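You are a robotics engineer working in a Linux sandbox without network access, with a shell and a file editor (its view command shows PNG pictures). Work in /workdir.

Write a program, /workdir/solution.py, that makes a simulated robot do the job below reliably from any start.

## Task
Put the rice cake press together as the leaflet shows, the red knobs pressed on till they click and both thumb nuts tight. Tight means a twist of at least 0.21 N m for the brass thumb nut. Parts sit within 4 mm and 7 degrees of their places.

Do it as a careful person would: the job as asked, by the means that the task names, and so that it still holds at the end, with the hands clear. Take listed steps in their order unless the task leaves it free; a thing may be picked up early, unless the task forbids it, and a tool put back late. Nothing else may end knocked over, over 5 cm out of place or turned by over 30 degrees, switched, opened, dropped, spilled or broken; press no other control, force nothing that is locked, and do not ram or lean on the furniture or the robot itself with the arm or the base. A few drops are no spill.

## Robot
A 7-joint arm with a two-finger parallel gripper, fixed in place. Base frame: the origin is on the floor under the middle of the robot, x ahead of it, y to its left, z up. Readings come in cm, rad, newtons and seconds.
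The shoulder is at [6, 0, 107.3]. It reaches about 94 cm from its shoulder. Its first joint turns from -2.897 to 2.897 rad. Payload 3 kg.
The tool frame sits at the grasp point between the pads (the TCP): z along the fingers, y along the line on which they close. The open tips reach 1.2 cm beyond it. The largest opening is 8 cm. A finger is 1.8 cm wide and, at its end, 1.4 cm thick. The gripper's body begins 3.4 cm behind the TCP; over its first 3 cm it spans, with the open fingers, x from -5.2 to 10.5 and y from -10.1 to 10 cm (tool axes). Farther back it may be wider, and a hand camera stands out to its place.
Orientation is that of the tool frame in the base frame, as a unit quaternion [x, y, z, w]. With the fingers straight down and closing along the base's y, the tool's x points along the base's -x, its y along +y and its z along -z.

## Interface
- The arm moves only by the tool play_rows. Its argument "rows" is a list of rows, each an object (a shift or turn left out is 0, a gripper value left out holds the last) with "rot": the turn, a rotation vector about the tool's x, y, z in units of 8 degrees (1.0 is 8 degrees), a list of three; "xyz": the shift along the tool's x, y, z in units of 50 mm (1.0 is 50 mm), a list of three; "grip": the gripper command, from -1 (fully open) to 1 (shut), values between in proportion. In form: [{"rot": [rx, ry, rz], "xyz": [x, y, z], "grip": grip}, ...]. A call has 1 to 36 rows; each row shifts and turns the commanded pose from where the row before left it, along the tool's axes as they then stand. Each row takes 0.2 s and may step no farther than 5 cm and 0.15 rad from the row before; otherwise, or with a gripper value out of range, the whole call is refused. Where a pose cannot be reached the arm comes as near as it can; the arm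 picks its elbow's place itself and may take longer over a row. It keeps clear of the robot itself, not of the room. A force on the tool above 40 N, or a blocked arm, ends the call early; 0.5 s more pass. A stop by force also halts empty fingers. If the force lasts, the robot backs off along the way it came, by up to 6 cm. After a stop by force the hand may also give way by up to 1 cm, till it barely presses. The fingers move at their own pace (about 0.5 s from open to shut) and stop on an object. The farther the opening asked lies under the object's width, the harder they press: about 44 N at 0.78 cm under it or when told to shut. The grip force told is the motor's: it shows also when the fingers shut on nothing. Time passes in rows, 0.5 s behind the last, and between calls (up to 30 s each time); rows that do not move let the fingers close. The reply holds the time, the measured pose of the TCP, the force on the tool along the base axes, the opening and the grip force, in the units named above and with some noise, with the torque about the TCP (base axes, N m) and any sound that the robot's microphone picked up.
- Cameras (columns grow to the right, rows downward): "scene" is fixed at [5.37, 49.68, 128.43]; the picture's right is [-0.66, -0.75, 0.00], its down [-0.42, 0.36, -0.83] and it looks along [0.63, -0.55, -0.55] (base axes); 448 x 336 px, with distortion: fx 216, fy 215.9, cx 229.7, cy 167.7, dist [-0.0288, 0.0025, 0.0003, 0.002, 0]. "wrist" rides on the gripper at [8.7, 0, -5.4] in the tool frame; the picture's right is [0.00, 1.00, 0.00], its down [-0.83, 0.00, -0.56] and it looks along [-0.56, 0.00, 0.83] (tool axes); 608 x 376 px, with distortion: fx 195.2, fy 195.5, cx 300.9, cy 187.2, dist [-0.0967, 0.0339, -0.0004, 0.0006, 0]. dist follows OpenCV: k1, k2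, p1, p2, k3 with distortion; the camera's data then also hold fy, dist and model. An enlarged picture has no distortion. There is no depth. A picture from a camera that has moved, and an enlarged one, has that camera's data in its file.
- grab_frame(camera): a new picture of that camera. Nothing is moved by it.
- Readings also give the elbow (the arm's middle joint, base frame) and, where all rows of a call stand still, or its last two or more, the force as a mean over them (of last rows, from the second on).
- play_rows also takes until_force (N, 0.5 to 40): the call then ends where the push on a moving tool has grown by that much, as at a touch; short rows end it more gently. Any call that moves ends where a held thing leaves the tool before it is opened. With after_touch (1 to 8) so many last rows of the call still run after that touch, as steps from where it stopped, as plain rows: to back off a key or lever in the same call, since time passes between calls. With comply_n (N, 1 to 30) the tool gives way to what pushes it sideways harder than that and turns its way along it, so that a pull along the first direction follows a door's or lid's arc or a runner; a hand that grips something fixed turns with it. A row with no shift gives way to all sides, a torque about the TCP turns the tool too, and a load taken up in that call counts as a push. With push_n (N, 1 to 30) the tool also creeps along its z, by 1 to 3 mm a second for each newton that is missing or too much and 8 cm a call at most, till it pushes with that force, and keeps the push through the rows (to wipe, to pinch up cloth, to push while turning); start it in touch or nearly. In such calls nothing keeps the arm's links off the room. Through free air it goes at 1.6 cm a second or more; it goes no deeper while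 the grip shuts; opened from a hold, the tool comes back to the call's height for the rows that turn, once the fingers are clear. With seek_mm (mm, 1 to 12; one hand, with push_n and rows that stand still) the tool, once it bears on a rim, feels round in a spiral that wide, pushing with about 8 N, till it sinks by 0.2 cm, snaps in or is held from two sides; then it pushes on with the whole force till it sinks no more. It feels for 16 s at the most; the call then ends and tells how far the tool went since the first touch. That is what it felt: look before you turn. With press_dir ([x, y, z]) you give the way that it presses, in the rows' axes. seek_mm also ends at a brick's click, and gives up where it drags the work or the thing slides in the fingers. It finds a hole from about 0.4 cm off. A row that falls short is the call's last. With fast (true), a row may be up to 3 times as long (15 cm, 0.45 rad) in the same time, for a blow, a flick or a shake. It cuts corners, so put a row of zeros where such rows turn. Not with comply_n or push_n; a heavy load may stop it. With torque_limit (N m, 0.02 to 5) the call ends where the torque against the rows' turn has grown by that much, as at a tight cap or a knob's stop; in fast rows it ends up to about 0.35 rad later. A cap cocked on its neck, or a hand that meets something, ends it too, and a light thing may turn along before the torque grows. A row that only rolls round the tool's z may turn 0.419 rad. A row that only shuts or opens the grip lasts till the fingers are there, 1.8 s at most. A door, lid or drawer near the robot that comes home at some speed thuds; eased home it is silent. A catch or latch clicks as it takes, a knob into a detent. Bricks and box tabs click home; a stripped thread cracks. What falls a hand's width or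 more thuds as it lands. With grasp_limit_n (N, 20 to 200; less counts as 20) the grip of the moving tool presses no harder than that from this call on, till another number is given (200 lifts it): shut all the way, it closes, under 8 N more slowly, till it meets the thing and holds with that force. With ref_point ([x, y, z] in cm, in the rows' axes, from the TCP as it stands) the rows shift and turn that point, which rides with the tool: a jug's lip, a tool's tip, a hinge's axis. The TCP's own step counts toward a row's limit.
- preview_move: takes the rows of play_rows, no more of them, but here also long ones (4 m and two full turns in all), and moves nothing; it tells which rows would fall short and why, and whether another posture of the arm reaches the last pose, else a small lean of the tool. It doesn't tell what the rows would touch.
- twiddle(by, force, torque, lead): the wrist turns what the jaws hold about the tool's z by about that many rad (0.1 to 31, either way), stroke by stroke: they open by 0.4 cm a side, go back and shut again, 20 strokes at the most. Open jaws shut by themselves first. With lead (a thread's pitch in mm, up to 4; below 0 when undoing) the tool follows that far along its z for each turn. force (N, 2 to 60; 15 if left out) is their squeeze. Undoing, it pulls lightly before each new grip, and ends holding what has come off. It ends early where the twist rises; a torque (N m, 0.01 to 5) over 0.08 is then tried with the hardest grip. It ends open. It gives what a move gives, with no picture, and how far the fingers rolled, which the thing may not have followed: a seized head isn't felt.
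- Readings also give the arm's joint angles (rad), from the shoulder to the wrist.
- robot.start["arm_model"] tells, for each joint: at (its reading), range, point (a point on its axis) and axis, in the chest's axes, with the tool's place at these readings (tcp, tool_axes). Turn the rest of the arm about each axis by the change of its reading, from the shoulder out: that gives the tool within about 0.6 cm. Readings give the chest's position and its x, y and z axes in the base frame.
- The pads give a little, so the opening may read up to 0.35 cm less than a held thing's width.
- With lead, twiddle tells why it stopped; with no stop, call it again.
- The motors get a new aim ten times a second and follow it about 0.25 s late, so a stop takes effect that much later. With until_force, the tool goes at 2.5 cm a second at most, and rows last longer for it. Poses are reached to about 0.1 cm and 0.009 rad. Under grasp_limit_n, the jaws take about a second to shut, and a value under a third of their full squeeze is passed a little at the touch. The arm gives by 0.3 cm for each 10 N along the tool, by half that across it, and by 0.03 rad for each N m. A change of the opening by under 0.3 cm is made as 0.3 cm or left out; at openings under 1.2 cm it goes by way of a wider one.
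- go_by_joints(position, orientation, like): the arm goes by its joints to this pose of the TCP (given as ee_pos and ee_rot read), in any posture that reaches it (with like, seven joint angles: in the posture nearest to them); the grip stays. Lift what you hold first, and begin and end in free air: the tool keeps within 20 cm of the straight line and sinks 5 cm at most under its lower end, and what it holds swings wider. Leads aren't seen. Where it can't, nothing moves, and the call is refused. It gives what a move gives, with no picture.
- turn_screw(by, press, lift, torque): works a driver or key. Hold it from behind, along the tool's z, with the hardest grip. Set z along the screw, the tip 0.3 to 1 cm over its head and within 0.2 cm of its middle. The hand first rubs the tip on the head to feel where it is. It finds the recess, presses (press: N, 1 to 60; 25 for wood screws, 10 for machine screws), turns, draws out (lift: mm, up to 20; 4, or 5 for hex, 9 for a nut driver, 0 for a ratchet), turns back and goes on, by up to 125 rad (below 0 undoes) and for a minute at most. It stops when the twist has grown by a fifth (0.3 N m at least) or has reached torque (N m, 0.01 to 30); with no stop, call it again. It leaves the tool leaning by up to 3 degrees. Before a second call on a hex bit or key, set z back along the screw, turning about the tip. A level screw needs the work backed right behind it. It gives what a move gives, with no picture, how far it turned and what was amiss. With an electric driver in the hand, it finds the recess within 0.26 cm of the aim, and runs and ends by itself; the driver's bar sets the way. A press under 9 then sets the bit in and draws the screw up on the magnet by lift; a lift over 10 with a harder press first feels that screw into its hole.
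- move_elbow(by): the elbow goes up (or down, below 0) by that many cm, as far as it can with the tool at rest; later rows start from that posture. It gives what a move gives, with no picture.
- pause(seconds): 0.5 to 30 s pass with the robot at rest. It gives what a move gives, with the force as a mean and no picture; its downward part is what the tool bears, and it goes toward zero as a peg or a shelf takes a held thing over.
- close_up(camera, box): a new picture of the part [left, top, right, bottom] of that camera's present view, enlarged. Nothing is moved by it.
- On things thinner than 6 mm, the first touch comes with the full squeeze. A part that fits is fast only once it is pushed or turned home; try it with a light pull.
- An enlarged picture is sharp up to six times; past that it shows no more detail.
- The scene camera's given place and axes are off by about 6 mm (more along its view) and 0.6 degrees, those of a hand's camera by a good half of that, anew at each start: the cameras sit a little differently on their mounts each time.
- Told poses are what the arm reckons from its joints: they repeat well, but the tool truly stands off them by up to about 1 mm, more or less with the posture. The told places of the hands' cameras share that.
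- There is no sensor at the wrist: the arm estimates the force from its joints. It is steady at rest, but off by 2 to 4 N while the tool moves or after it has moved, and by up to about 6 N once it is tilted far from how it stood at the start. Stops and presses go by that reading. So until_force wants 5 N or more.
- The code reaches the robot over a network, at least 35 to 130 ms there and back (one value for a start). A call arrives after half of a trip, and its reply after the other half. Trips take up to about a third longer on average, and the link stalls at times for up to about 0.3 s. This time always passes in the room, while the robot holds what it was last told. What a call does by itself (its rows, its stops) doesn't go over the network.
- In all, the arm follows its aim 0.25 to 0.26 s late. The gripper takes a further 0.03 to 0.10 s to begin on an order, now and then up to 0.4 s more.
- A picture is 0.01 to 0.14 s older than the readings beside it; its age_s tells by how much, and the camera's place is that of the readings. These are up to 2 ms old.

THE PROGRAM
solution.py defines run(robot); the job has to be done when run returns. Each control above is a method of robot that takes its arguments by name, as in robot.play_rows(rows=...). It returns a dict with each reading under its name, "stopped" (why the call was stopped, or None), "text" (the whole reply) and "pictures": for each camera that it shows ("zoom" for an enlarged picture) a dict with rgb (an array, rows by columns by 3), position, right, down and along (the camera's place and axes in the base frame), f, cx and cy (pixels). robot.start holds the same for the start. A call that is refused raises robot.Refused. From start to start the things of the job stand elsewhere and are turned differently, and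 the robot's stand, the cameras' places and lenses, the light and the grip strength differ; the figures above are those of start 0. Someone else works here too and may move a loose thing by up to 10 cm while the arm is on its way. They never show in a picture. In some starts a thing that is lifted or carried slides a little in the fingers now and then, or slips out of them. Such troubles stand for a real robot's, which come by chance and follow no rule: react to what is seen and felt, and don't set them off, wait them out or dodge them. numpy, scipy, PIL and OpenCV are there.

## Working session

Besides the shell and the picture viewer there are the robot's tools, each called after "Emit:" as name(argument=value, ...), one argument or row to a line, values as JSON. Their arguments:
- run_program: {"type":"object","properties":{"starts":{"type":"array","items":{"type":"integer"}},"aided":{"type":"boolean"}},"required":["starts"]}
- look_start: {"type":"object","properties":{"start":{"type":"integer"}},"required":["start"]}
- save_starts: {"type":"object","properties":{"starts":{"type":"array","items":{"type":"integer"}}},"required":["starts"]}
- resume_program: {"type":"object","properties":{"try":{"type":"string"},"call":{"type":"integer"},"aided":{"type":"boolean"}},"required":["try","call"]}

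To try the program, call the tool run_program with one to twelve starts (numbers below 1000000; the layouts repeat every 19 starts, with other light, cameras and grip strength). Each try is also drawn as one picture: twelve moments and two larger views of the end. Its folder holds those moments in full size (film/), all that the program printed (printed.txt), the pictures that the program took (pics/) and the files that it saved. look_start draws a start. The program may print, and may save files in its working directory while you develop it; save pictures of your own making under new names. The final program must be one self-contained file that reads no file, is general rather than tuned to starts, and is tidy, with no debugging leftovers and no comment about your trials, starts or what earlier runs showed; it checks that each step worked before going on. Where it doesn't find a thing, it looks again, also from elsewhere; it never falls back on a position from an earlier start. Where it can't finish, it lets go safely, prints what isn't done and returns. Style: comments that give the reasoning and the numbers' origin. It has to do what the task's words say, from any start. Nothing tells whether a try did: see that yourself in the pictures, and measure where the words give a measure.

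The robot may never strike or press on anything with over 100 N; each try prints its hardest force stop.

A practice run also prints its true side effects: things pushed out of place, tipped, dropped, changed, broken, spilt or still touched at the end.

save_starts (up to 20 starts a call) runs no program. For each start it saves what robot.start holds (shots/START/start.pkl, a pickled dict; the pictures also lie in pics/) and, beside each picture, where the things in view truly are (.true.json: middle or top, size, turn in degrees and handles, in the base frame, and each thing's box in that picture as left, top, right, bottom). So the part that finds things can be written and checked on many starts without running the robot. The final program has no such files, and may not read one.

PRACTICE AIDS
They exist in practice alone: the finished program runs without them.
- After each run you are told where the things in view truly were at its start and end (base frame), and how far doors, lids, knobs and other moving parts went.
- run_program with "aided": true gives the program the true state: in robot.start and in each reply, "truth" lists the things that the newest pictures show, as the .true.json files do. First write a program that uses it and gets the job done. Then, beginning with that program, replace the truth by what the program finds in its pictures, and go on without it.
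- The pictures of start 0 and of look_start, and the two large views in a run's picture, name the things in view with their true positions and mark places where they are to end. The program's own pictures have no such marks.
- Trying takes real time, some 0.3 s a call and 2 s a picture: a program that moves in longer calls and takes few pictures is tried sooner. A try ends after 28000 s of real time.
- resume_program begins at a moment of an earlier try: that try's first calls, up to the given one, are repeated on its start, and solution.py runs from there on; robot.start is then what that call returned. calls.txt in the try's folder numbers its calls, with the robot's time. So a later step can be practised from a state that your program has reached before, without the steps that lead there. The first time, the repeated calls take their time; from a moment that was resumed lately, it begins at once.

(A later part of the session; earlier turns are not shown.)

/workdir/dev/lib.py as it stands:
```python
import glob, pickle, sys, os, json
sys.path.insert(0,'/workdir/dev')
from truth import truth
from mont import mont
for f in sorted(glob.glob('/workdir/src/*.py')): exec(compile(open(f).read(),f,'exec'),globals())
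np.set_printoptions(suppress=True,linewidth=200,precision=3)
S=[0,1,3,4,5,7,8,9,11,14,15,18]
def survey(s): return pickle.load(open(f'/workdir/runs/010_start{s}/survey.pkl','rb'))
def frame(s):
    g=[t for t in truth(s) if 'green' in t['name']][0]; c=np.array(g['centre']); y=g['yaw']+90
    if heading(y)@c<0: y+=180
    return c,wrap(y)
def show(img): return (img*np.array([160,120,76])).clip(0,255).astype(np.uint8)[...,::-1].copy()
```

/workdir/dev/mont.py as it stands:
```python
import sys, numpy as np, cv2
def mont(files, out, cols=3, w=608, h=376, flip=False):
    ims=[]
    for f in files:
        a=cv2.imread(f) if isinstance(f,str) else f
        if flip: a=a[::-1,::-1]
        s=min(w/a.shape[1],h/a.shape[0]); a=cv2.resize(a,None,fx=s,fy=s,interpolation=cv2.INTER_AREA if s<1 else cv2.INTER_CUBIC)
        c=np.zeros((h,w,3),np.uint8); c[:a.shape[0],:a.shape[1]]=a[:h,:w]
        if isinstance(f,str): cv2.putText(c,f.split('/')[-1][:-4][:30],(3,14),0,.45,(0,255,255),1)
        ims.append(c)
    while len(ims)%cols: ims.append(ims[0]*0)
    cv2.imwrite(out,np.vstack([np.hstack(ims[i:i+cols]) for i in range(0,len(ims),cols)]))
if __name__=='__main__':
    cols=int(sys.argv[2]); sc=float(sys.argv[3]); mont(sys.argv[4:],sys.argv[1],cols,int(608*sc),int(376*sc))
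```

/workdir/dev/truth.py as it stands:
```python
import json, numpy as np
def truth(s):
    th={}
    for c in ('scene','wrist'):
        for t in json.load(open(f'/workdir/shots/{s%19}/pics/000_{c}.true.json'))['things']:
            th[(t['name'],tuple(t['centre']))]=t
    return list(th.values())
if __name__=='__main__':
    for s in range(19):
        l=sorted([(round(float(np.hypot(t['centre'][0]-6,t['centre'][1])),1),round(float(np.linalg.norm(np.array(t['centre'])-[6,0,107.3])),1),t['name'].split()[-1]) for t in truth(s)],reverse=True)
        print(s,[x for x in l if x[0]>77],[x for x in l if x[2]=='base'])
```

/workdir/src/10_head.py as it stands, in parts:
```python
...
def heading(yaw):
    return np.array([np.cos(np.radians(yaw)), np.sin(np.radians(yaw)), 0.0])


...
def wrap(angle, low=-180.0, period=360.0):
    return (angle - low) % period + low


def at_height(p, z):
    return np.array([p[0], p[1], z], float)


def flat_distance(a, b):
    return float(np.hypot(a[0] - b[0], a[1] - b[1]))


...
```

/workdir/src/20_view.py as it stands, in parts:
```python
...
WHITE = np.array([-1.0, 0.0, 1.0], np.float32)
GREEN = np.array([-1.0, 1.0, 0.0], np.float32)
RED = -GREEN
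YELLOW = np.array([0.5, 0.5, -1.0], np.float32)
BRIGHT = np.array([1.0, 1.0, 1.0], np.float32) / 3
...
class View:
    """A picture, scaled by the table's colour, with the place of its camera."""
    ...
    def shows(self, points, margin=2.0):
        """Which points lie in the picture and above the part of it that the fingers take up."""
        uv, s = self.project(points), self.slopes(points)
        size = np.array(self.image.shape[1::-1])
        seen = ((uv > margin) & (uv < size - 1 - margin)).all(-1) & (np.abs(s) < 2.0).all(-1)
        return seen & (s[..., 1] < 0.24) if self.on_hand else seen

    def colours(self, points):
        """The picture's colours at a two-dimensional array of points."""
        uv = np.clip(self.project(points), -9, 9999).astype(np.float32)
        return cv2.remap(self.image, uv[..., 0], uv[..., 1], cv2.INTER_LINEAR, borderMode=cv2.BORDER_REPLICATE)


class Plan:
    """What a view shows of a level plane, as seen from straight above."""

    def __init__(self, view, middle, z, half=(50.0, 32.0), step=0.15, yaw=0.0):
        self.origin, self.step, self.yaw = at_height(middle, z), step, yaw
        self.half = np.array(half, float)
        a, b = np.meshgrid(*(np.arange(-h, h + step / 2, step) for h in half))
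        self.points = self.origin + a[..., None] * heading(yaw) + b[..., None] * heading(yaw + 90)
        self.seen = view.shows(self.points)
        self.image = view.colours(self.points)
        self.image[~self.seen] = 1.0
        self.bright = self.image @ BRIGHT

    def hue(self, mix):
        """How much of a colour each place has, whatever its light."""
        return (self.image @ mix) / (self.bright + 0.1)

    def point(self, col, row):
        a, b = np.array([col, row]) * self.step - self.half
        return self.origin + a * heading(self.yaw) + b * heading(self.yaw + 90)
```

View /workdir/v/a.png

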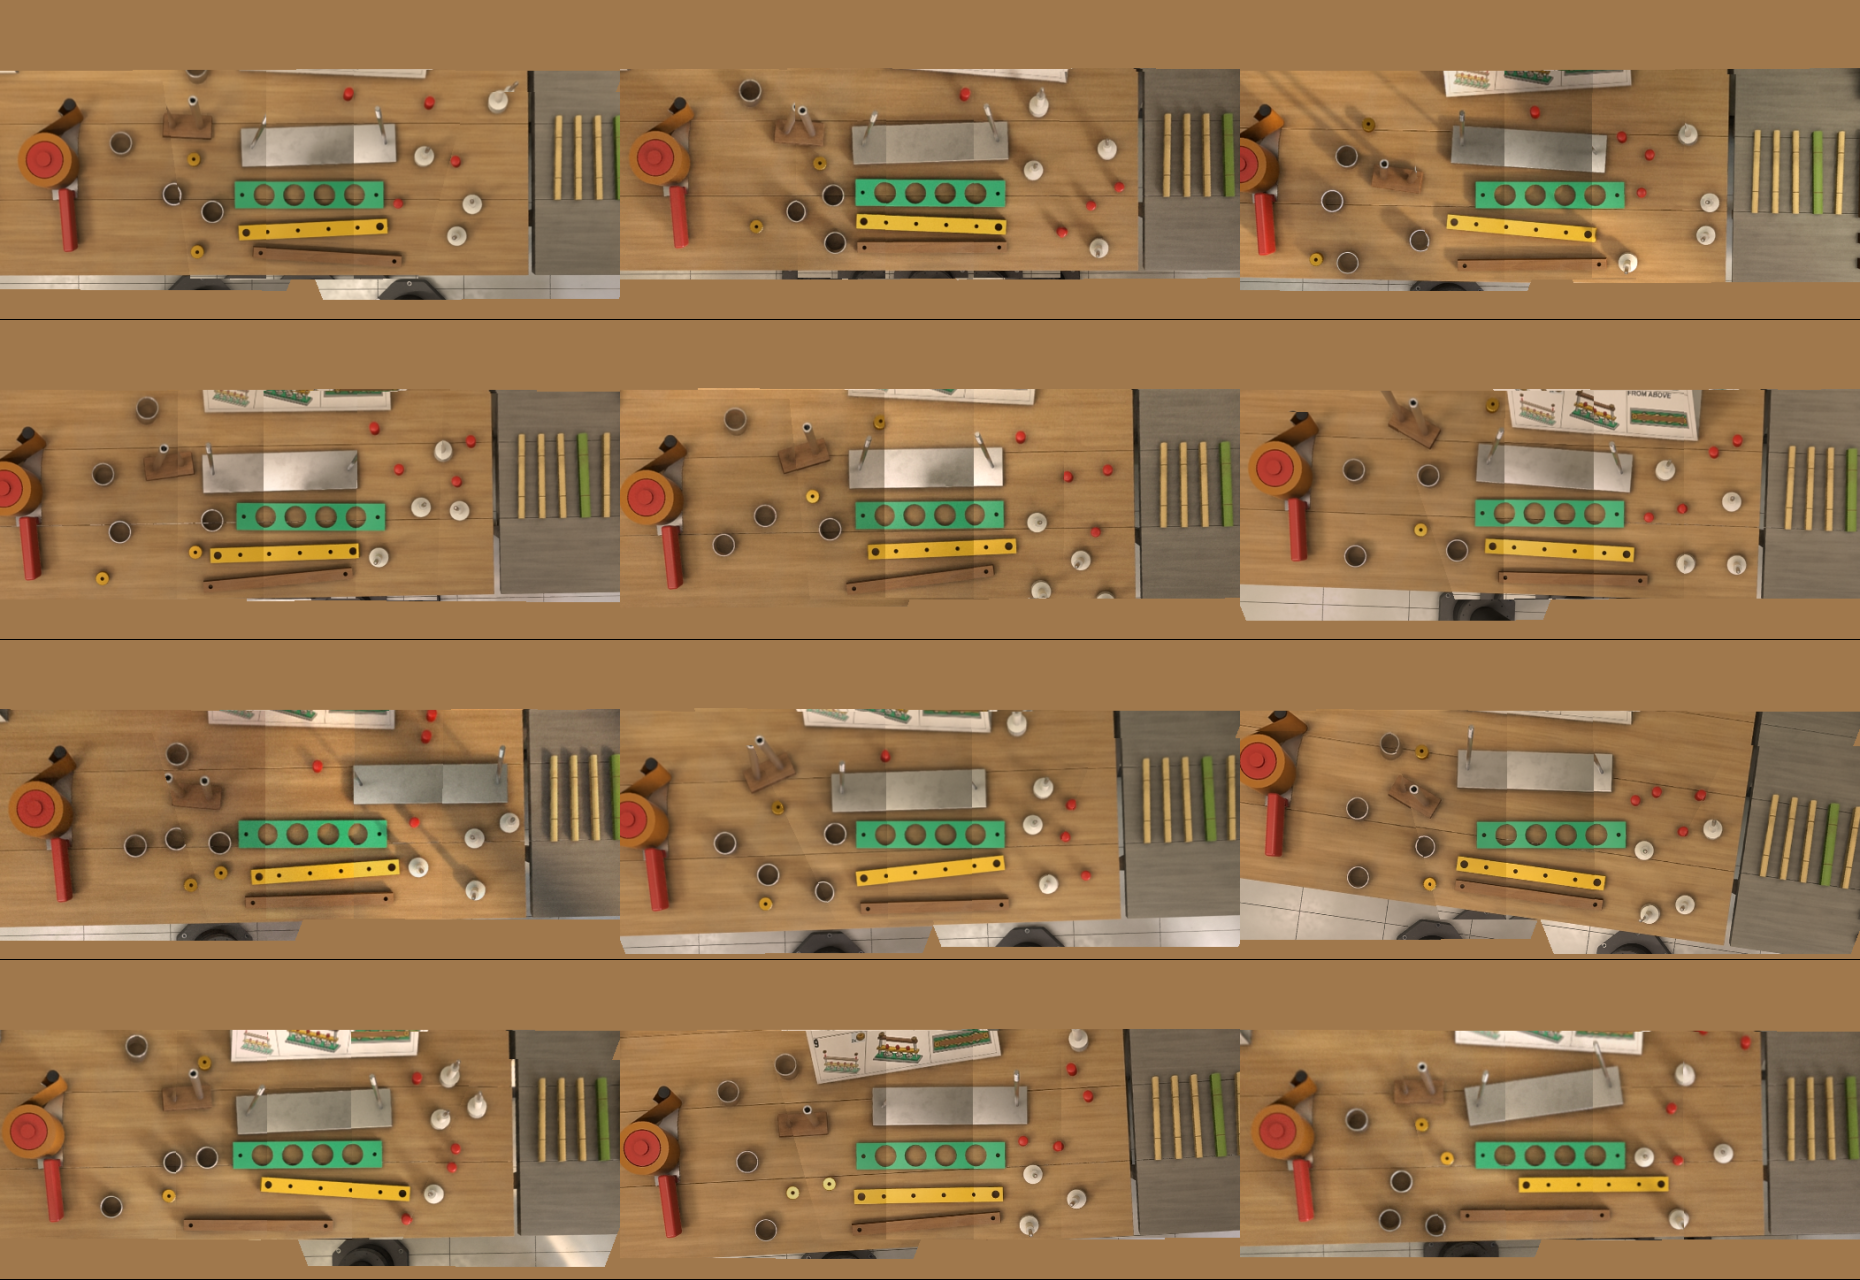

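```bash
cd /workdir
python3 - <<'E'
s=open('/workdir/src/20_view.py').read()
i=s.index('class Plan:')
s=s[:i]+'''class Plan:
    """A level plane as seen from straight above, each place from the view most nearly over it."""

    def __init__(self, views, middle, z, half, step):
        self.step = step
        self.corner = at_height(middle, z) - [half, half, 0.0]
        ticks = np.arange(0.0, 2 * half + step / 2, step, dtype=np.float32)
        self.points = self.corner + np.stack([*np.meshgrid(ticks, ticks), np.zeros((len(ticks),) * 2)], -1)
        self.image = np.ones(self.points.shape, np.float32)
        self.slant = np.full(self.points.shape[:2], np.inf)
        for view in views:
            slant = np.linalg.norm(self.points[..., :2] - view.place[:2], axis=-1) / (view.place[2] - z)
            better = view.shows(self.points) & (slant < self.slant)
            self.image[better] = view.colours(self.points)[better]
            self.slant[better] = slant[better]
        self.seen = np.isfinite(self.slant)
        self.bright = self.image @ BRIGHT

    def hue(self, mix):
        """How much of a colour each place has, whatever its light."""
        return (self.image @ mix) / (self.bright + 0.1)

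    def point(self, col, row):
        return self.corner + [col * self.step, row * self.step, 0.0]

    def sample(self, field, points):
        cells = (np.asarray(points)[..., :2] - self.corner[:2]) / self.step
        return ndimage.map_coordinates(field.astype(np.float32), [cells[..., 1], cells[..., 0]], order=1)

    def kernel(self, inner, outer):
        n = int(outer / self.step) + 1
        r = np.hypot(*np.mgrid[-n:n + 1, -n:n + 1]) * self.step
        return ((r >= inner) & (r <= outer)).astype(np.uint8)

    def around(self, field, inner, outer):
        """The mean of a field over a ring about each place."""
        kernel = self.kernel(inner, outer).astype(np.float32)
        return cv2.filter2D(field.astype(np.float32), -1, kernel / kernel.sum())

    def opened(self, mask, radius):
        return cv2.morphologyEx(mask.astype(np.uint8), cv2.MORPH_OPEN, self.kernel(0, radius))

    def closed(self, mask, radius):
        return cv2.morphologyEx(mask.astype(np.uint8), cv2.MORPH_CLOSE, self.kernel(0, radius))

    def peaks(self, score, least, apart):
        """Places and scores of the local maxima; a flat top counts by its middle."""
        score = np.where(self.seen, score, 0).astype(np.float32)
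        size = 2 * int(apart / self.step) + 1
        top = (score > least) & (score > cv2.dilate(score, np.ones((size, size), np.uint8)) - 0.02)
        count, labels, _, middles = cv2.connectedComponentsWithStats(top.astype(np.uint8))
        found = sorted(((float(score[labels == i].max()), *middles[i]) for i in range(1, count)), reverse=True)
        kept = []
        for value, col, row in found:
            if all(flat_distance(self.point(col, row), p) > apart for p, _ in kept):
                kept.append((self.point(col, row), value))
        return kept

    def patches(self, mask):
        """Middle, yaw, length, width and area of each patch of a mask."""
        for outline in cv2.findContours(mask.astype(np.uint8), cv2.RETR_EXTERNAL, cv2.CHAIN_APPROX_SIMPLE)[0]:
            (col, row), (a, b), yaw = cv2.minAreaRect(outline)
            yield (self.point(col, row), yaw if a > b else yaw + 90, (max(a, b) + 1) * self.step,
                   (min(a, b) + 1) * self.step, cv2.contourArea(outline) * self.step ** 2)

    def wood(self):
        return self.seen & (np.abs(self.hue(WHITE)) < 0.22) & (np.abs(self.hue(GREEN)) < 0.22)

    def neutral(self):
        """White plastic, paper and bare steel."""
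        return (self.hue(WHITE) > 0.24) & (np.abs(self.hue(GREEN) - 0.15) < 0.2)

    def brassy(self):
        """Yellow paint and brass, which glints greenish pale."""
        green = self.hue(GREEN)
        return (self.hue(YELLOW) + 1.5 * green > 0.25) & (green < 0.35) & (self.hue(WHITE) < 0.15)
'''
open('/workdir/src/20_view.py','w').write(s)
E
cat > src/30_find.py <<'E'


# ---------------------------------------------------------------- finding things

def find_slab(plan, kind):
    """Middle and yaw of the base or of a bar in a plan at the height of its top, or None."""
    length, width = SLABS[kind][:2]
    if kind == "top bar":
        return find_top_bar(plan)
    if kind == "plate":
        mask = plan.closed(plan.hue(GREEN) > 0.45, 0.6)
    elif kind == "press bar":
        mask = plan.opened(plan.closed(plan.brassy(), 0.3), 0.4)
    else:
        mask = plan.opened(plan.neutral(), 2.5)
    fits = [(abs(a - length) + 2 * abs(b - width), middle, yaw) for middle, yaw, a, b, area in plan.patches(mask)
            if abs(a - length) < 4.5 and abs(b - width) < 0.4 * width and area > 0.6 * length * width]
    return min(fits, key=lambda fit: fit[0])[1:] if fits else None


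def find_top_bar(plan):
    """Its wood is much like the table's, so it is known by two dark holes with a redder strip between."""
    dark = 1 - plan.around(plan.bright, 0, 0.3) / (plan.around(plan.bright, 0.65, 1.0) + 0.02)
    red = plan.hue(RED)
    ground = (np.abs(plan.around(plan.hue(WHITE), 0.65, 1.0)) < 0.35) & (plan.around(red, 0.65, 1.0) > 0.02)
    holes = [p for p, _ in plan.peaks(dark * ground, 0.35, 1.0)]
    fits = []
    for i, a in enumerate(holes):
        for b in holes[:i]:
            if abs(flat_distance(a, b) - 2 * POST_X) < 0.8:
                yaw = np.degrees(np.arctan2(*(a - b)[1::-1]))
                line = a + np.linspace(0.05, 0.95, 30)[:, None] * (b - a)
                on, left, right = (plan.sample(red, line + k * heading(yaw + 90)) for k in (0.0, 2.6, -2.6))
                redder = np.percentile(on - np.minimum(left, right), 25)
                if redder > 0.03 and np.median(on) < 0.4:
                    fits.append((redder, (a + b) / 2, yaw))
    return max(fits, key=lambda fit: fit[0])[1:] if fits else None


def ring_score(plan):
    # The wall mirrors the table; only the rim shows, as a thin pale circle round a dark floor.
    white = plan.image @ WHITE
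    rim = cv2.morphologyEx(white, cv2.MORPH_TOPHAT, plan.kernel(0, 0.35))
    circle = plan.around(np.clip(rim / 0.12, 0, 1), 2.3 - 0.1, 2.3 + 0.1)
    return circle * (plan.around(white, 0, 1.7) < 0.2)


def tamper_score(plan):
    white = plan.neutral() & (plan.bright > 0.8)
    inside, outside = plan.around(white, 0.6, 2.0), plan.around(white, 2.5, 3.1)
    return (inside - outside) * (plan.around(plan.bright, 0.6, 2.0) > 1.15 * plan.around(plan.bright, 2.5, 3.1))


def tube_score(plan):
    # The mouth is a pale ring round a dark bore.
    white = plan.image @ WHITE
    rim = plan.around(np.clip(white / 0.25, 0, 1), 0.55, 0.75)
    bore = plan.around(plan.bright, 0, 0.3) / (plan.around(plan.bright, 0.55, 0.75) + 0.02)
    return (rim - 0.7 * plan.around(np.clip(white / 0.25, 0, 1), 1.1, 1.5)) * (bore < 0.5)


def knob_score(plan):
    red = plan.hue(RED) > 0.6
    return plan.around(red, 0, 1.1) - 2 * plan.around(red, 1.9, 2.5) - plan.around(plan.neutral(), 1.9, 2.5) / 2


def nut_score(plan):
    brass = plan.brassy()
    return plan.around(brass, 0.6, 1.4) - 2 * plan.around(brass, 2.0, 2.5)


# how each round part is found: its score, the least that counts, and the height at which it is sought
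ROUND = {"ring": (ring_score, 0.55, 2.4), "tamper": (tamper_score, 0.6, 1.3), "tube": (tube_score, 0.5, 11.7),
         "knob": (knob_score, 0.55, 1.0), "nut": (nut_score, 0.55, 1.2)}


def find_round(view, kind, middle=None, half=None, foot=TABLE):
    """The upright round parts of a kind that a view shows, as (place, score, slant of the sight line)."""
    score, least, height = ROUND[kind]
    above = view.place[2] - foot - height
    step = float(np.clip(above / view.focal[0], 0.06, 0.13))
    plan = Plan([view], view.place if middle is None else middle, foot + height, half or 1.15 * above, step)
    whole = plan.around(plan.seen, 0, 2.5 if kind in ("ring", "tamper") else 1.5) > 0.97
    return [(at_height(p, foot), value, float(np.hypot(*(p - view.place)[:2]) / above))
            for p, value in plan.peaks(score(plan) * whole, least, 2.0)]
E
cat > dev/t2.py <<'E'
from lib import *
import time
names={'ring':'ring','tamper':'tamper','tube':'tube','knob':'knob','nut':'nut'}
for s in S:
    t0=time.time(); c,y=frame(s); L=survey(s); mount=np.array([0,0,0,0,0,0.]); T=truth(s)
    vs=[View(p,mount) for t,p,r in L if t=='survey']; ws=[View(p,mount) for t,p,r in L if t=='wide']
    pl=Plan(vs,c,74.1,65,.15); o=[]
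    for k,n in (('base','base'),('plate','green'),('press bar','yellow'),('top bar','wooden')):
        f=find_slab(pl,k); t=[t for t in T if n in t['name']][0]
        o.append(k+(' NONE' if f is None else ' %.1f %.1f'%(flat_distance(f[0],t['centre']),wrap(f[1]-t['yaw'],-90,180))))
    print(s,o)
    for k in names:
        cl=[]
        for v in vs+ws:
            for p,sc,sl in find_round(v,k):
                for q in cl:
                    if flat_distance(q[0][0],p)<1.8: q.append((p,sc,sl)); break
                else: cl.append([(p,sc,sl)])
        o=[]
        for q in cl:
            p=min(q,key=lambda a:a[2])[0]; d=min([flat_distance(p,t['centre']) for t in T if k in t['name']]+[99])
            o.append('%d:%.2f-%.2f'%(len(q),min(a[1] for a in q),max(a[1] for a in q))+(' e%.1f'%d if d<2 else ' @%d,%d'%((p-c)@heading(y+90),(p-c)@heading(y))))
        print('   ',k,' | '.join(o))
print(time.time()-t0)
E
python3 dev/t2.py
```

```text
0 ['base 0.2 -0.3', 'plate 0.2 0.4', 'press bar 0.2 -0.3', 'top bar 61.0 -81.4']
    ring 5:1.00-1.00 e0.3 | 6:1.00-1.00 e0.2 | 2:1.00-1.00 e0.2 | 1:0.99-0.99 e0.2
    tamper 5:0.85-1.00 e0.2 | 5:0.77-1.00 e0.1 | 4:0.72-0.99 e0.5 | 6:0.81-0.98 e0.2 | 1:0.67-0.67 @-26,-18 | 1:0.65-0.65 @-12,-19 | 1:0.63-0.63 @-51,10 | 1:0.60-0.60 @-24,28 | 1:0.65-0.65 @25,-19
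    tube 3:0.88-0.98 e0.3 | 4:0.86-0.99 e0.3 | 1:0.90-0.90 @15,-5 | 1:0.55-0.55 @19,1
    knob 5:0.92-0.95 @-33,7 | 6:0.57-0.95 e0.3 | 5:0.87-0.97 e0.1 | 6:0.62-0.97 @-8,22 | 1:0.58-0.58 @54,-11
    nut 1:0.77-0.77 @-69,11 | 6:1.00-1.00 @25,7 | 5:1.00-1.00 @25,-12
1 ['base 0.3 -0.2', 'plate 0.5 -0.6', 'press bar 0.6 -0.3', 'top bar 0.6 -0.1']
    ring 4:0.99-1.00 e0.6 | 6:0.98-1.00 e0.4 | 5:0.97-1.00 e0.3 | 3:0.69-1.00 e0.1
    tamper 5:0.82-1.00 e0.2 | 3:0.94-0.97 e0.5 | 6:0.73-1.00 e0.3 | 5:0.77-0.93 e0.0 | 1:0.71-0.71 e1.5 | 1:0.65-0.65 @-22,27 | 1:0.61-0.61 @-28,26
    tube 4:0.81-0.86 e0.2 | 4:0.67-0.88 e0.2
    knob 5:0.92-0.95 @-7,22 | 3:0.85-0.93 @-42,1 | 5:0.85-0.95 e0.4 | 5:0.80-0.94 e0.5
    nut 1:0.62-0.62 @-66,12 | 6:0.97-1.00 @25,6 | 4:0.99-1.00 @39,-6
3 ['base 0.2 0.3', 'plate 0.1 -0.2', 'press bar 0.2 -0.2', 'top bar 1.9 -0.3']
    ring 5:0.99-1.00 e0.0 | 3:1.00-1.00 e0.1 | 3:0.99-0.99 e0.2 | 4:0.99-1.00 e0.2
    tamper 5:0.87-1.00 e0.1 | 4:0.84-0.99 e0.1 | 5:0.66-0.98 e0.1 | 5:0.81-0.95 e0.3 | 1:0.63-0.63 @-74,-6 | 1:0.62-0.62 @-72,-12 | 1:0.63-0.63 @-16,25 | 3:0.61-0.65 @-1,25 | 1:0.65-0.65 @-10,6 | 1:0.73-0.73 @-42,10 | 1:0.61-0.61 @3,35
    tube 4:0.94-0.99 e0.2 | 3:0.88-1.00 e0.2
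    knob 7:0.95-0.99 e0.4 | 6:0.84-0.94 @-16,12 | 5:0.81-0.87 e0.0 | 6:0.80-0.96 @-22,9 | 1:0.55-0.55 e1.8
    nut 3:0.58-0.70 @-59,8 | 3:1.00-1.00 @41,15 | 4:1.00-1.00 @52,-14
4 ['base 0.4 -0.5', 'plate 0.5 -0.3', 'press bar 0.5 -0.2', 'top bar 57.1 -89.0']
    ring 5:1.00-1.00 e0.5 | 4:0.92-1.00 e0.6 | 4:0.93-1.00 e0.5 | 4:1.00-1.00 e0.5
    tamper 5:0.84-1.00 e0.5 | 5:0.75-0.98 e0.5 | 5:0.87-1.00 e0.5 | 5:0.89-0.99 e0.6 | 5:0.61-0.72 @-16,25 | 1:0.62-0.62 @-43,13 | 2:0.61-0.61 @22,25 | 1:0.63-0.63 @-43,10
    tube 4:0.84-1.00 e0.5 | 3:0.96-1.00 e0.5 | 1:0.62-0.62 @39,-4
    knob 4:0.87-0.99 @-36,16 | 5:0.90-0.98 e0.6 | 5:0.92-0.97 e0.5 | 7:0.78-0.98 @-20,10 | 1:0.65-0.65 @61,-12
    nut 2:0.58-0.60 @-61,12 | 5:0.98-1.00 @25,-8 | 3:1.00-1.00 @46,-14
5 ['base 0.1 0.0', 'plate 0.0 0.5', 'press bar 0.1 0.3', 'top bar 0.3 0.5']
    ring 6:1.00-1.00 e0.1 | 4:1.00-1.00 e0.1 | 4:1.00-1.00 e0.1 | 2:1.00-1.00 e0.3
    tamper 4:0.89-0.96 e0.1 | 5:0.89-1.00 e0.1 | 4:0.77-0.86 e0.7 | 1:0.64-0.64 @-83,21 | 3:0.61-0.71 @-21,26 | 1:0.60-0.60 @-14,13 | 1:0.63-0.63 @38,-22
    tube 4:0.74-0.99 e0.2 | 4:0.69-1.00 e0.2 | 1:0.51-0.51 @33,14
    knob 5:0.94-0.98 e0.1 | 4:0.90-0.99 @-37,-3 | 5:0.87-0.99 @-31,8 | 5:0.81-0.97 e0.1 | 1:0.60-0.60 @58,-3 | 1:0.57-0.57 @56,-14
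    nut 1:0.68-0.68 @-66,10 | 6:0.98-1.00 @11,20 | 6:1.00-1.00 @26,3 | 1:0.58-0.58 @12,-7
7 ['base 0.3 -0.1', 'plate 0.3 -0.5', 'press bar 0.5 -0.4', 'top bar 64.2 -86.9']
    ring 6:0.97-1.00 e0.1 | 6:1.00-1.00 e0.4 | 3:0.98-1.00 e0.4 | 4:1.00-1.00 e0.4
    tamper 3:0.94-1.00 e0.3 | 3:0.91-0.97 e0.3 | 6:0.66-0.99 e0.2 | 5:0.84-0.96 e0.3 | 1:0.64-0.64 @7,20 | 1:0.71-0.71 @-50,10
    tube 2:0.87-0.94 e0.1 | 1:0.98-0.98 @18,1
    knob 4:0.94-0.97 @-42,16 | 4:0.95-0.98 @-36,13 | 5:0.81-0.97 e0.3 | 5:0.77-0.98 e0.3 | 1:0.57-0.57 @56,-9 | 1:0.67-0.67 @-34,13 | 1:0.70-0.70 @61,8
    nut 4:0.95-1.00 @13,24 | 5:0.89-1.00 @29,-3 | 1:0.74-0.74 @13,-6
8 ['base 0.7 -0.6', 'plate 0.6 0.1', 'press bar 0.7 0.1', 'top bar 59.6 -84.0']
    ring 4:0.95-1.00 e0.6 | 6:1.00-1.00 e0.7 | 6:0.77-1.00 e0.7 | 4:1.00-1.00 e0.7
    tamper 5:0.90-1.00 e0.6 | 3:0.85-0.99 e0.7 | 3:0.93-0.97 e0.6 | 5:0.81-0.99 e0.7 | 4:0.63-0.72 @-17,25 | 1:0.60-0.60 @31,-21
    tube 5:0.77-0.99 e0.6 | 4:0.86-0.99 e0.5 | 1:0.75-0.75 @12,-2
    knob 5:0.97-0.99 e0.7 | 6:0.78-1.00 @-23,2 | 4:0.96-1.00 e0.8 | 5:0.95-1.00 @-1,15 | 1:0.56-0.56 @54,-13
    nut 5:1.00-1.00 @20,-8 | 5:1.00-1.00 @27,-11
9 ['base 0.1 -0.3', 'plate 0.1 0.0', 'press bar 0.1 0.3', 'top bar 1.8 -0.2']
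    ring 6:1.00-1.00 e0.2 | 6:1.00-1.00 e0.1 | 4:1.00-1.00 e0.3 | 3:1.00-1.00 e0.2
    tamper 5:0.87-1.00 e0.2 | 6:0.84-1.00 e0.1 | 6:0.80-1.00 e0.1 | 4:0.71-0.85 e0.1 | 3:0.61-0.66 @-12,24 | 1:0.60-0.60 @26,25 | 1:0.61-0.61 @66,-24
    tube 1:0.87-0.87 e0.3 | 1:0.86-0.86 e0.2
    knob 6:0.93-0.95 @-31,6 | 6:0.57-0.95 e0.1 | 5:0.84-0.95 @-35,-9 | 5:0.79-0.96 e0.3
    nut 2:0.66-0.67 @-62,11 | 6:0.99-1.00 @34,5 | 4:1.00-1.00 @37,-15
11 ['base 0.4 0.2', 'plate 0.3 0.0', 'press bar 0.4 0.3', 'top bar 0.2 0.2']
    ring 6:0.98-1.00 e0.4 | 3:1.00-1.00 e0.5 | 4:0.97-1.00 e0.3 | 3:0.98-1.00 e0.4
    tamper 5:0.87-0.99 e0.3 | 5:0.86-0.98 e0.3 | 5:0.94-1.00 e0.3 | 5:0.64-0.96 e0.3 | 1:0.62-0.62 @31,-16 | 1:0.83-0.83 @-32,45 | 1:0.66-0.66 @18,12
    tube 3:0.92-0.98 e0.5 | 4:0.84-0.97 e0.6 | 1:0.73-0.73 @16,-5
    knob 6:0.62-0.97 @-33,9 | 6:0.90-0.95 @-24,9 | 6:0.81-0.96 e0.3 | 7:0.82-0.96 e0.4 | 1:0.62-0.62 @-22,9 | 1:0.59-0.59 @61,-3
    nut 1:0.64-0.64 @-63,1 | 5:1.00-1.00 @27,-11 | 4:0.99-1.00 @28,18
14 ['base 0.7 0.1', 'plate 0.6 0.5', 'press bar 0.8 0.2', 'top bar 0.8 2.7']
    ring 5:1.00-1.00 e0.5 | 6:0.67-1.00 e0.4 | 4:0.88-1.00 e0.5 | 4:0.90-1.00 e0.5
    tamper 5:0.89-1.00 e0.5 | 5:0.87-1.00 e0.3 | 5:0.79-0.97 e0.5 | 5:0.82-0.92 e0.6 | 1:0.61-0.61 @-22,23 | 1:0.66-0.66 @-19,23
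    tube 4:0.84-0.94 e0.5 | 4:0.79-1.00 e0.4
    knob 5:0.90-0.97 e0.5 | 5:0.80-0.89 e0.8 | 5:0.86-0.93 @-32,1 | 5:0.83-0.93 @-32,-2 | 1:0.66-0.66 @57,-3
    nut 1:0.62-0.62 @-65,11 | 5:0.71-1.00 @23,20 | 5:0.99-1.00 @31,-9
15 ['base 0.2 0.4', 'plate 0.2 0.3', 'press bar 0.1 0.0', 'top bar 1.7 -0.0']
    ring 3:0.99-1.00 e0.6 | 2:0.99-0.99 e0.3 | 4:0.98-1.00 e0.2 | 2:1.00-1.00 e0.1
    tamper 4:0.85-0.97 e0.3 | 4:0.86-0.96 e0.2 | 5:0.92-0.99 e0.2 | 5:0.85-0.97 e0.2 | 1:0.62-0.62 @-13,23 | 1:0.68-0.68 @58,6
    tube 4:0.90-1.00 e0.2 | 4:0.88-0.99 e0.1 | 1:0.82-0.82 @22,-5 | 1:0.99-0.99 @32,-8 | 1:0.84-0.84 @13,0
    knob 5:0.92-0.99 e0.1 | 4:0.94-0.99 @-35,13 | 5:0.69-0.96 @-28,1 | 7:0.70-0.97 e0.1 | 1:0.61-0.61 @56,-16
    nut 1:0.59-0.59 @-64,12 | 4:0.99-1.00 @22,-6 | 5:0.76-1.00 @31,-8 | 1:0.73-0.73 @15,-8
18 ['base 0.2 0.0', 'plate 0.1 -0.1', 'press bar 0.1 0.4', 'top bar 0.2 0.2']
    ring 5:1.00-1.00 e0.3 | 5:0.99-1.00 e0.1 | 4:1.00-1.00 e0.2 | 3:1.00-1.00 e0.5
    tamper 4:0.91-1.00 e0.2 | 5:0.77-0.97 e0.4 | 5:0.88-1.00 e0.2 | 5:0.68-1.00 e0.2 | 2:0.60-0.62 @-20,24
    tube 4:0.76-0.88 e0.5 | 3:0.73-0.87 e0.6 | 1:0.63-0.63 @26,8
    knob 3:0.87-0.95 e0.4 | 6:0.81-0.94 @-27,10 | 5:0.80-0.92 @-28,-1 | 1:0.96-0.96 e0.4
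    nut 1:0.64-0.64 @-67,12 | 6:0.99-1.00 @28,6 | 6:0.97-1.00 @23,0
8.935858726501465
```

```bash
cd /workdir && ls -la . src dev runs | head -100
```

```text
.:
total 44
drwxr-xr-x  9 agent agent 4096 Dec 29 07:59 .
drwxr-xr-x 22 root  root  4096 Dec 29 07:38 ..
drwxr-xr-x  2 agent agent 4096 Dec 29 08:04 dev
drwxr-xr-x  2 agent agent 4096 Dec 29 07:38 pics
drwxr-xr-x 22 agent agent 4096 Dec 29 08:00 runs
drwxr-xr-x 21 agent agent 4096 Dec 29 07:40 shots
-rw-r--r--  1 agent agent 4397 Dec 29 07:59 solution.py
drwxr-xr-x  2 agent agent 4096 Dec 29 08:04 src
drwxr-xr-x  3 agent agent 4096 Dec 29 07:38 start0
drwxr-xr-x  2 agent agent 4096 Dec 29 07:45 v

dev:
total 64
drwxr-xr-x 2 agent agent 4096 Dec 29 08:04 .
drwxr-xr-x 9 agent agent 4096 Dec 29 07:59 ..
-rw-r--r-- 1 agent agent 2748 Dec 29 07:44 base.py
-rw-r--r-- 1 agent agent 1800 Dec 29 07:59 exp_survey.py
-rw-r--r-- 1 agent agent  620 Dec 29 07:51 ext.py
-rw-r--r-- 1 agent agent  200 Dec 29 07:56 eye13.npy
-rw-r--r-- 1 agent agent 4096 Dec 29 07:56 geo.py
-rw-r--r-- 1 agent agent 2145 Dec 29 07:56 geo2.py
-rw-r--r-- 1 agent agent 1848 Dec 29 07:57 geo3.py
-rw-r--r-- 1 agent agent  650 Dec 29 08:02 lib.py
-rw-r--r-- 1 agent agent  797 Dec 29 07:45 mont.py
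-rw-r--r-- 1 agent agent 1082 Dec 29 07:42 montage0.py
-rw-r--r-- 1 agent agent  500 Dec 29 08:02 t1.py
-rw-r--r-- 1 agent agent 1274 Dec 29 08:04 t2.py
-rw-r--r-- 1 agent agent  574 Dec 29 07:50 truth.py

runs:
total 88
drwxr-xr-x 22 agent agent 4096 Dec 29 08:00 .
drwxr-xr-x  9 agent agent 4096 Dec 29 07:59 ..
drwxr-xr-x  3 agent agent 4096 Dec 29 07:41 002_start1
drwxr-xr-x  4 agent agent 4096 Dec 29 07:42 003_start0
drwxr-xr-x  4 agent agent 4096 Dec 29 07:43 004_start0
drwxr-xr-x  4 agent agent 4096 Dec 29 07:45 005_start0
drwxr-xr-x  4 agent agent 4096 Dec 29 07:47 006_start0
drwxr-xr-x  4 agent agent 4096 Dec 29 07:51 007_start0
drwxr-xr-x  4 agent agent 4096 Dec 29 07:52 008_start9
drwxr-xr-x  4 agent agent 4096 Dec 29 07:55 009_start13
drwxr-xr-x  4 agent agent 4096 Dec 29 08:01 010_start0
drwxr-xr-x  4 agent agent 4096 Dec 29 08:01 010_start1
drwxr-xr-x  4 agent agent 4096 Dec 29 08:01 010_start11
drwxr-xr-x  4 agent agent 4096 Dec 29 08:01 010_start14
drwxr-xr-x  4 agent agent 4096 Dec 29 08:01 010_start15
drwxr-xr-x  4 agent agent 4096 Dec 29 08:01 010_start18
drwxr-xr-x  4 agent agent 4096 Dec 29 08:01 010_start3
drwxr-xr-x  4 agent agent 4096 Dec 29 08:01 010_start4
drwxr-xr-x  4 agent agent 4096 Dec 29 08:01 010_start5
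drwxr-xr-x  4 agent agent 4096 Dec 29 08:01 010_start7
drwxr-xr-x  4 agent agent 4096 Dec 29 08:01 010_start8
drwxr-xr-x  4 agent agent 4096 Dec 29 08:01 010_start9

src:
total 28
drwxr-xr-x 2 agent agent 4096 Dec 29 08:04 .
drwxr-xr-x 9 agent agent 4096 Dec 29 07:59 ..
-rw-r--r-- 1 agent agent 1760 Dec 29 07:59 10_head.py
-rw-r--r-- 1 agent agent 7343 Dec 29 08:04 20_view.py
-rw-r--r-- 1 agent agent 4112 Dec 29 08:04 30_find.py
```

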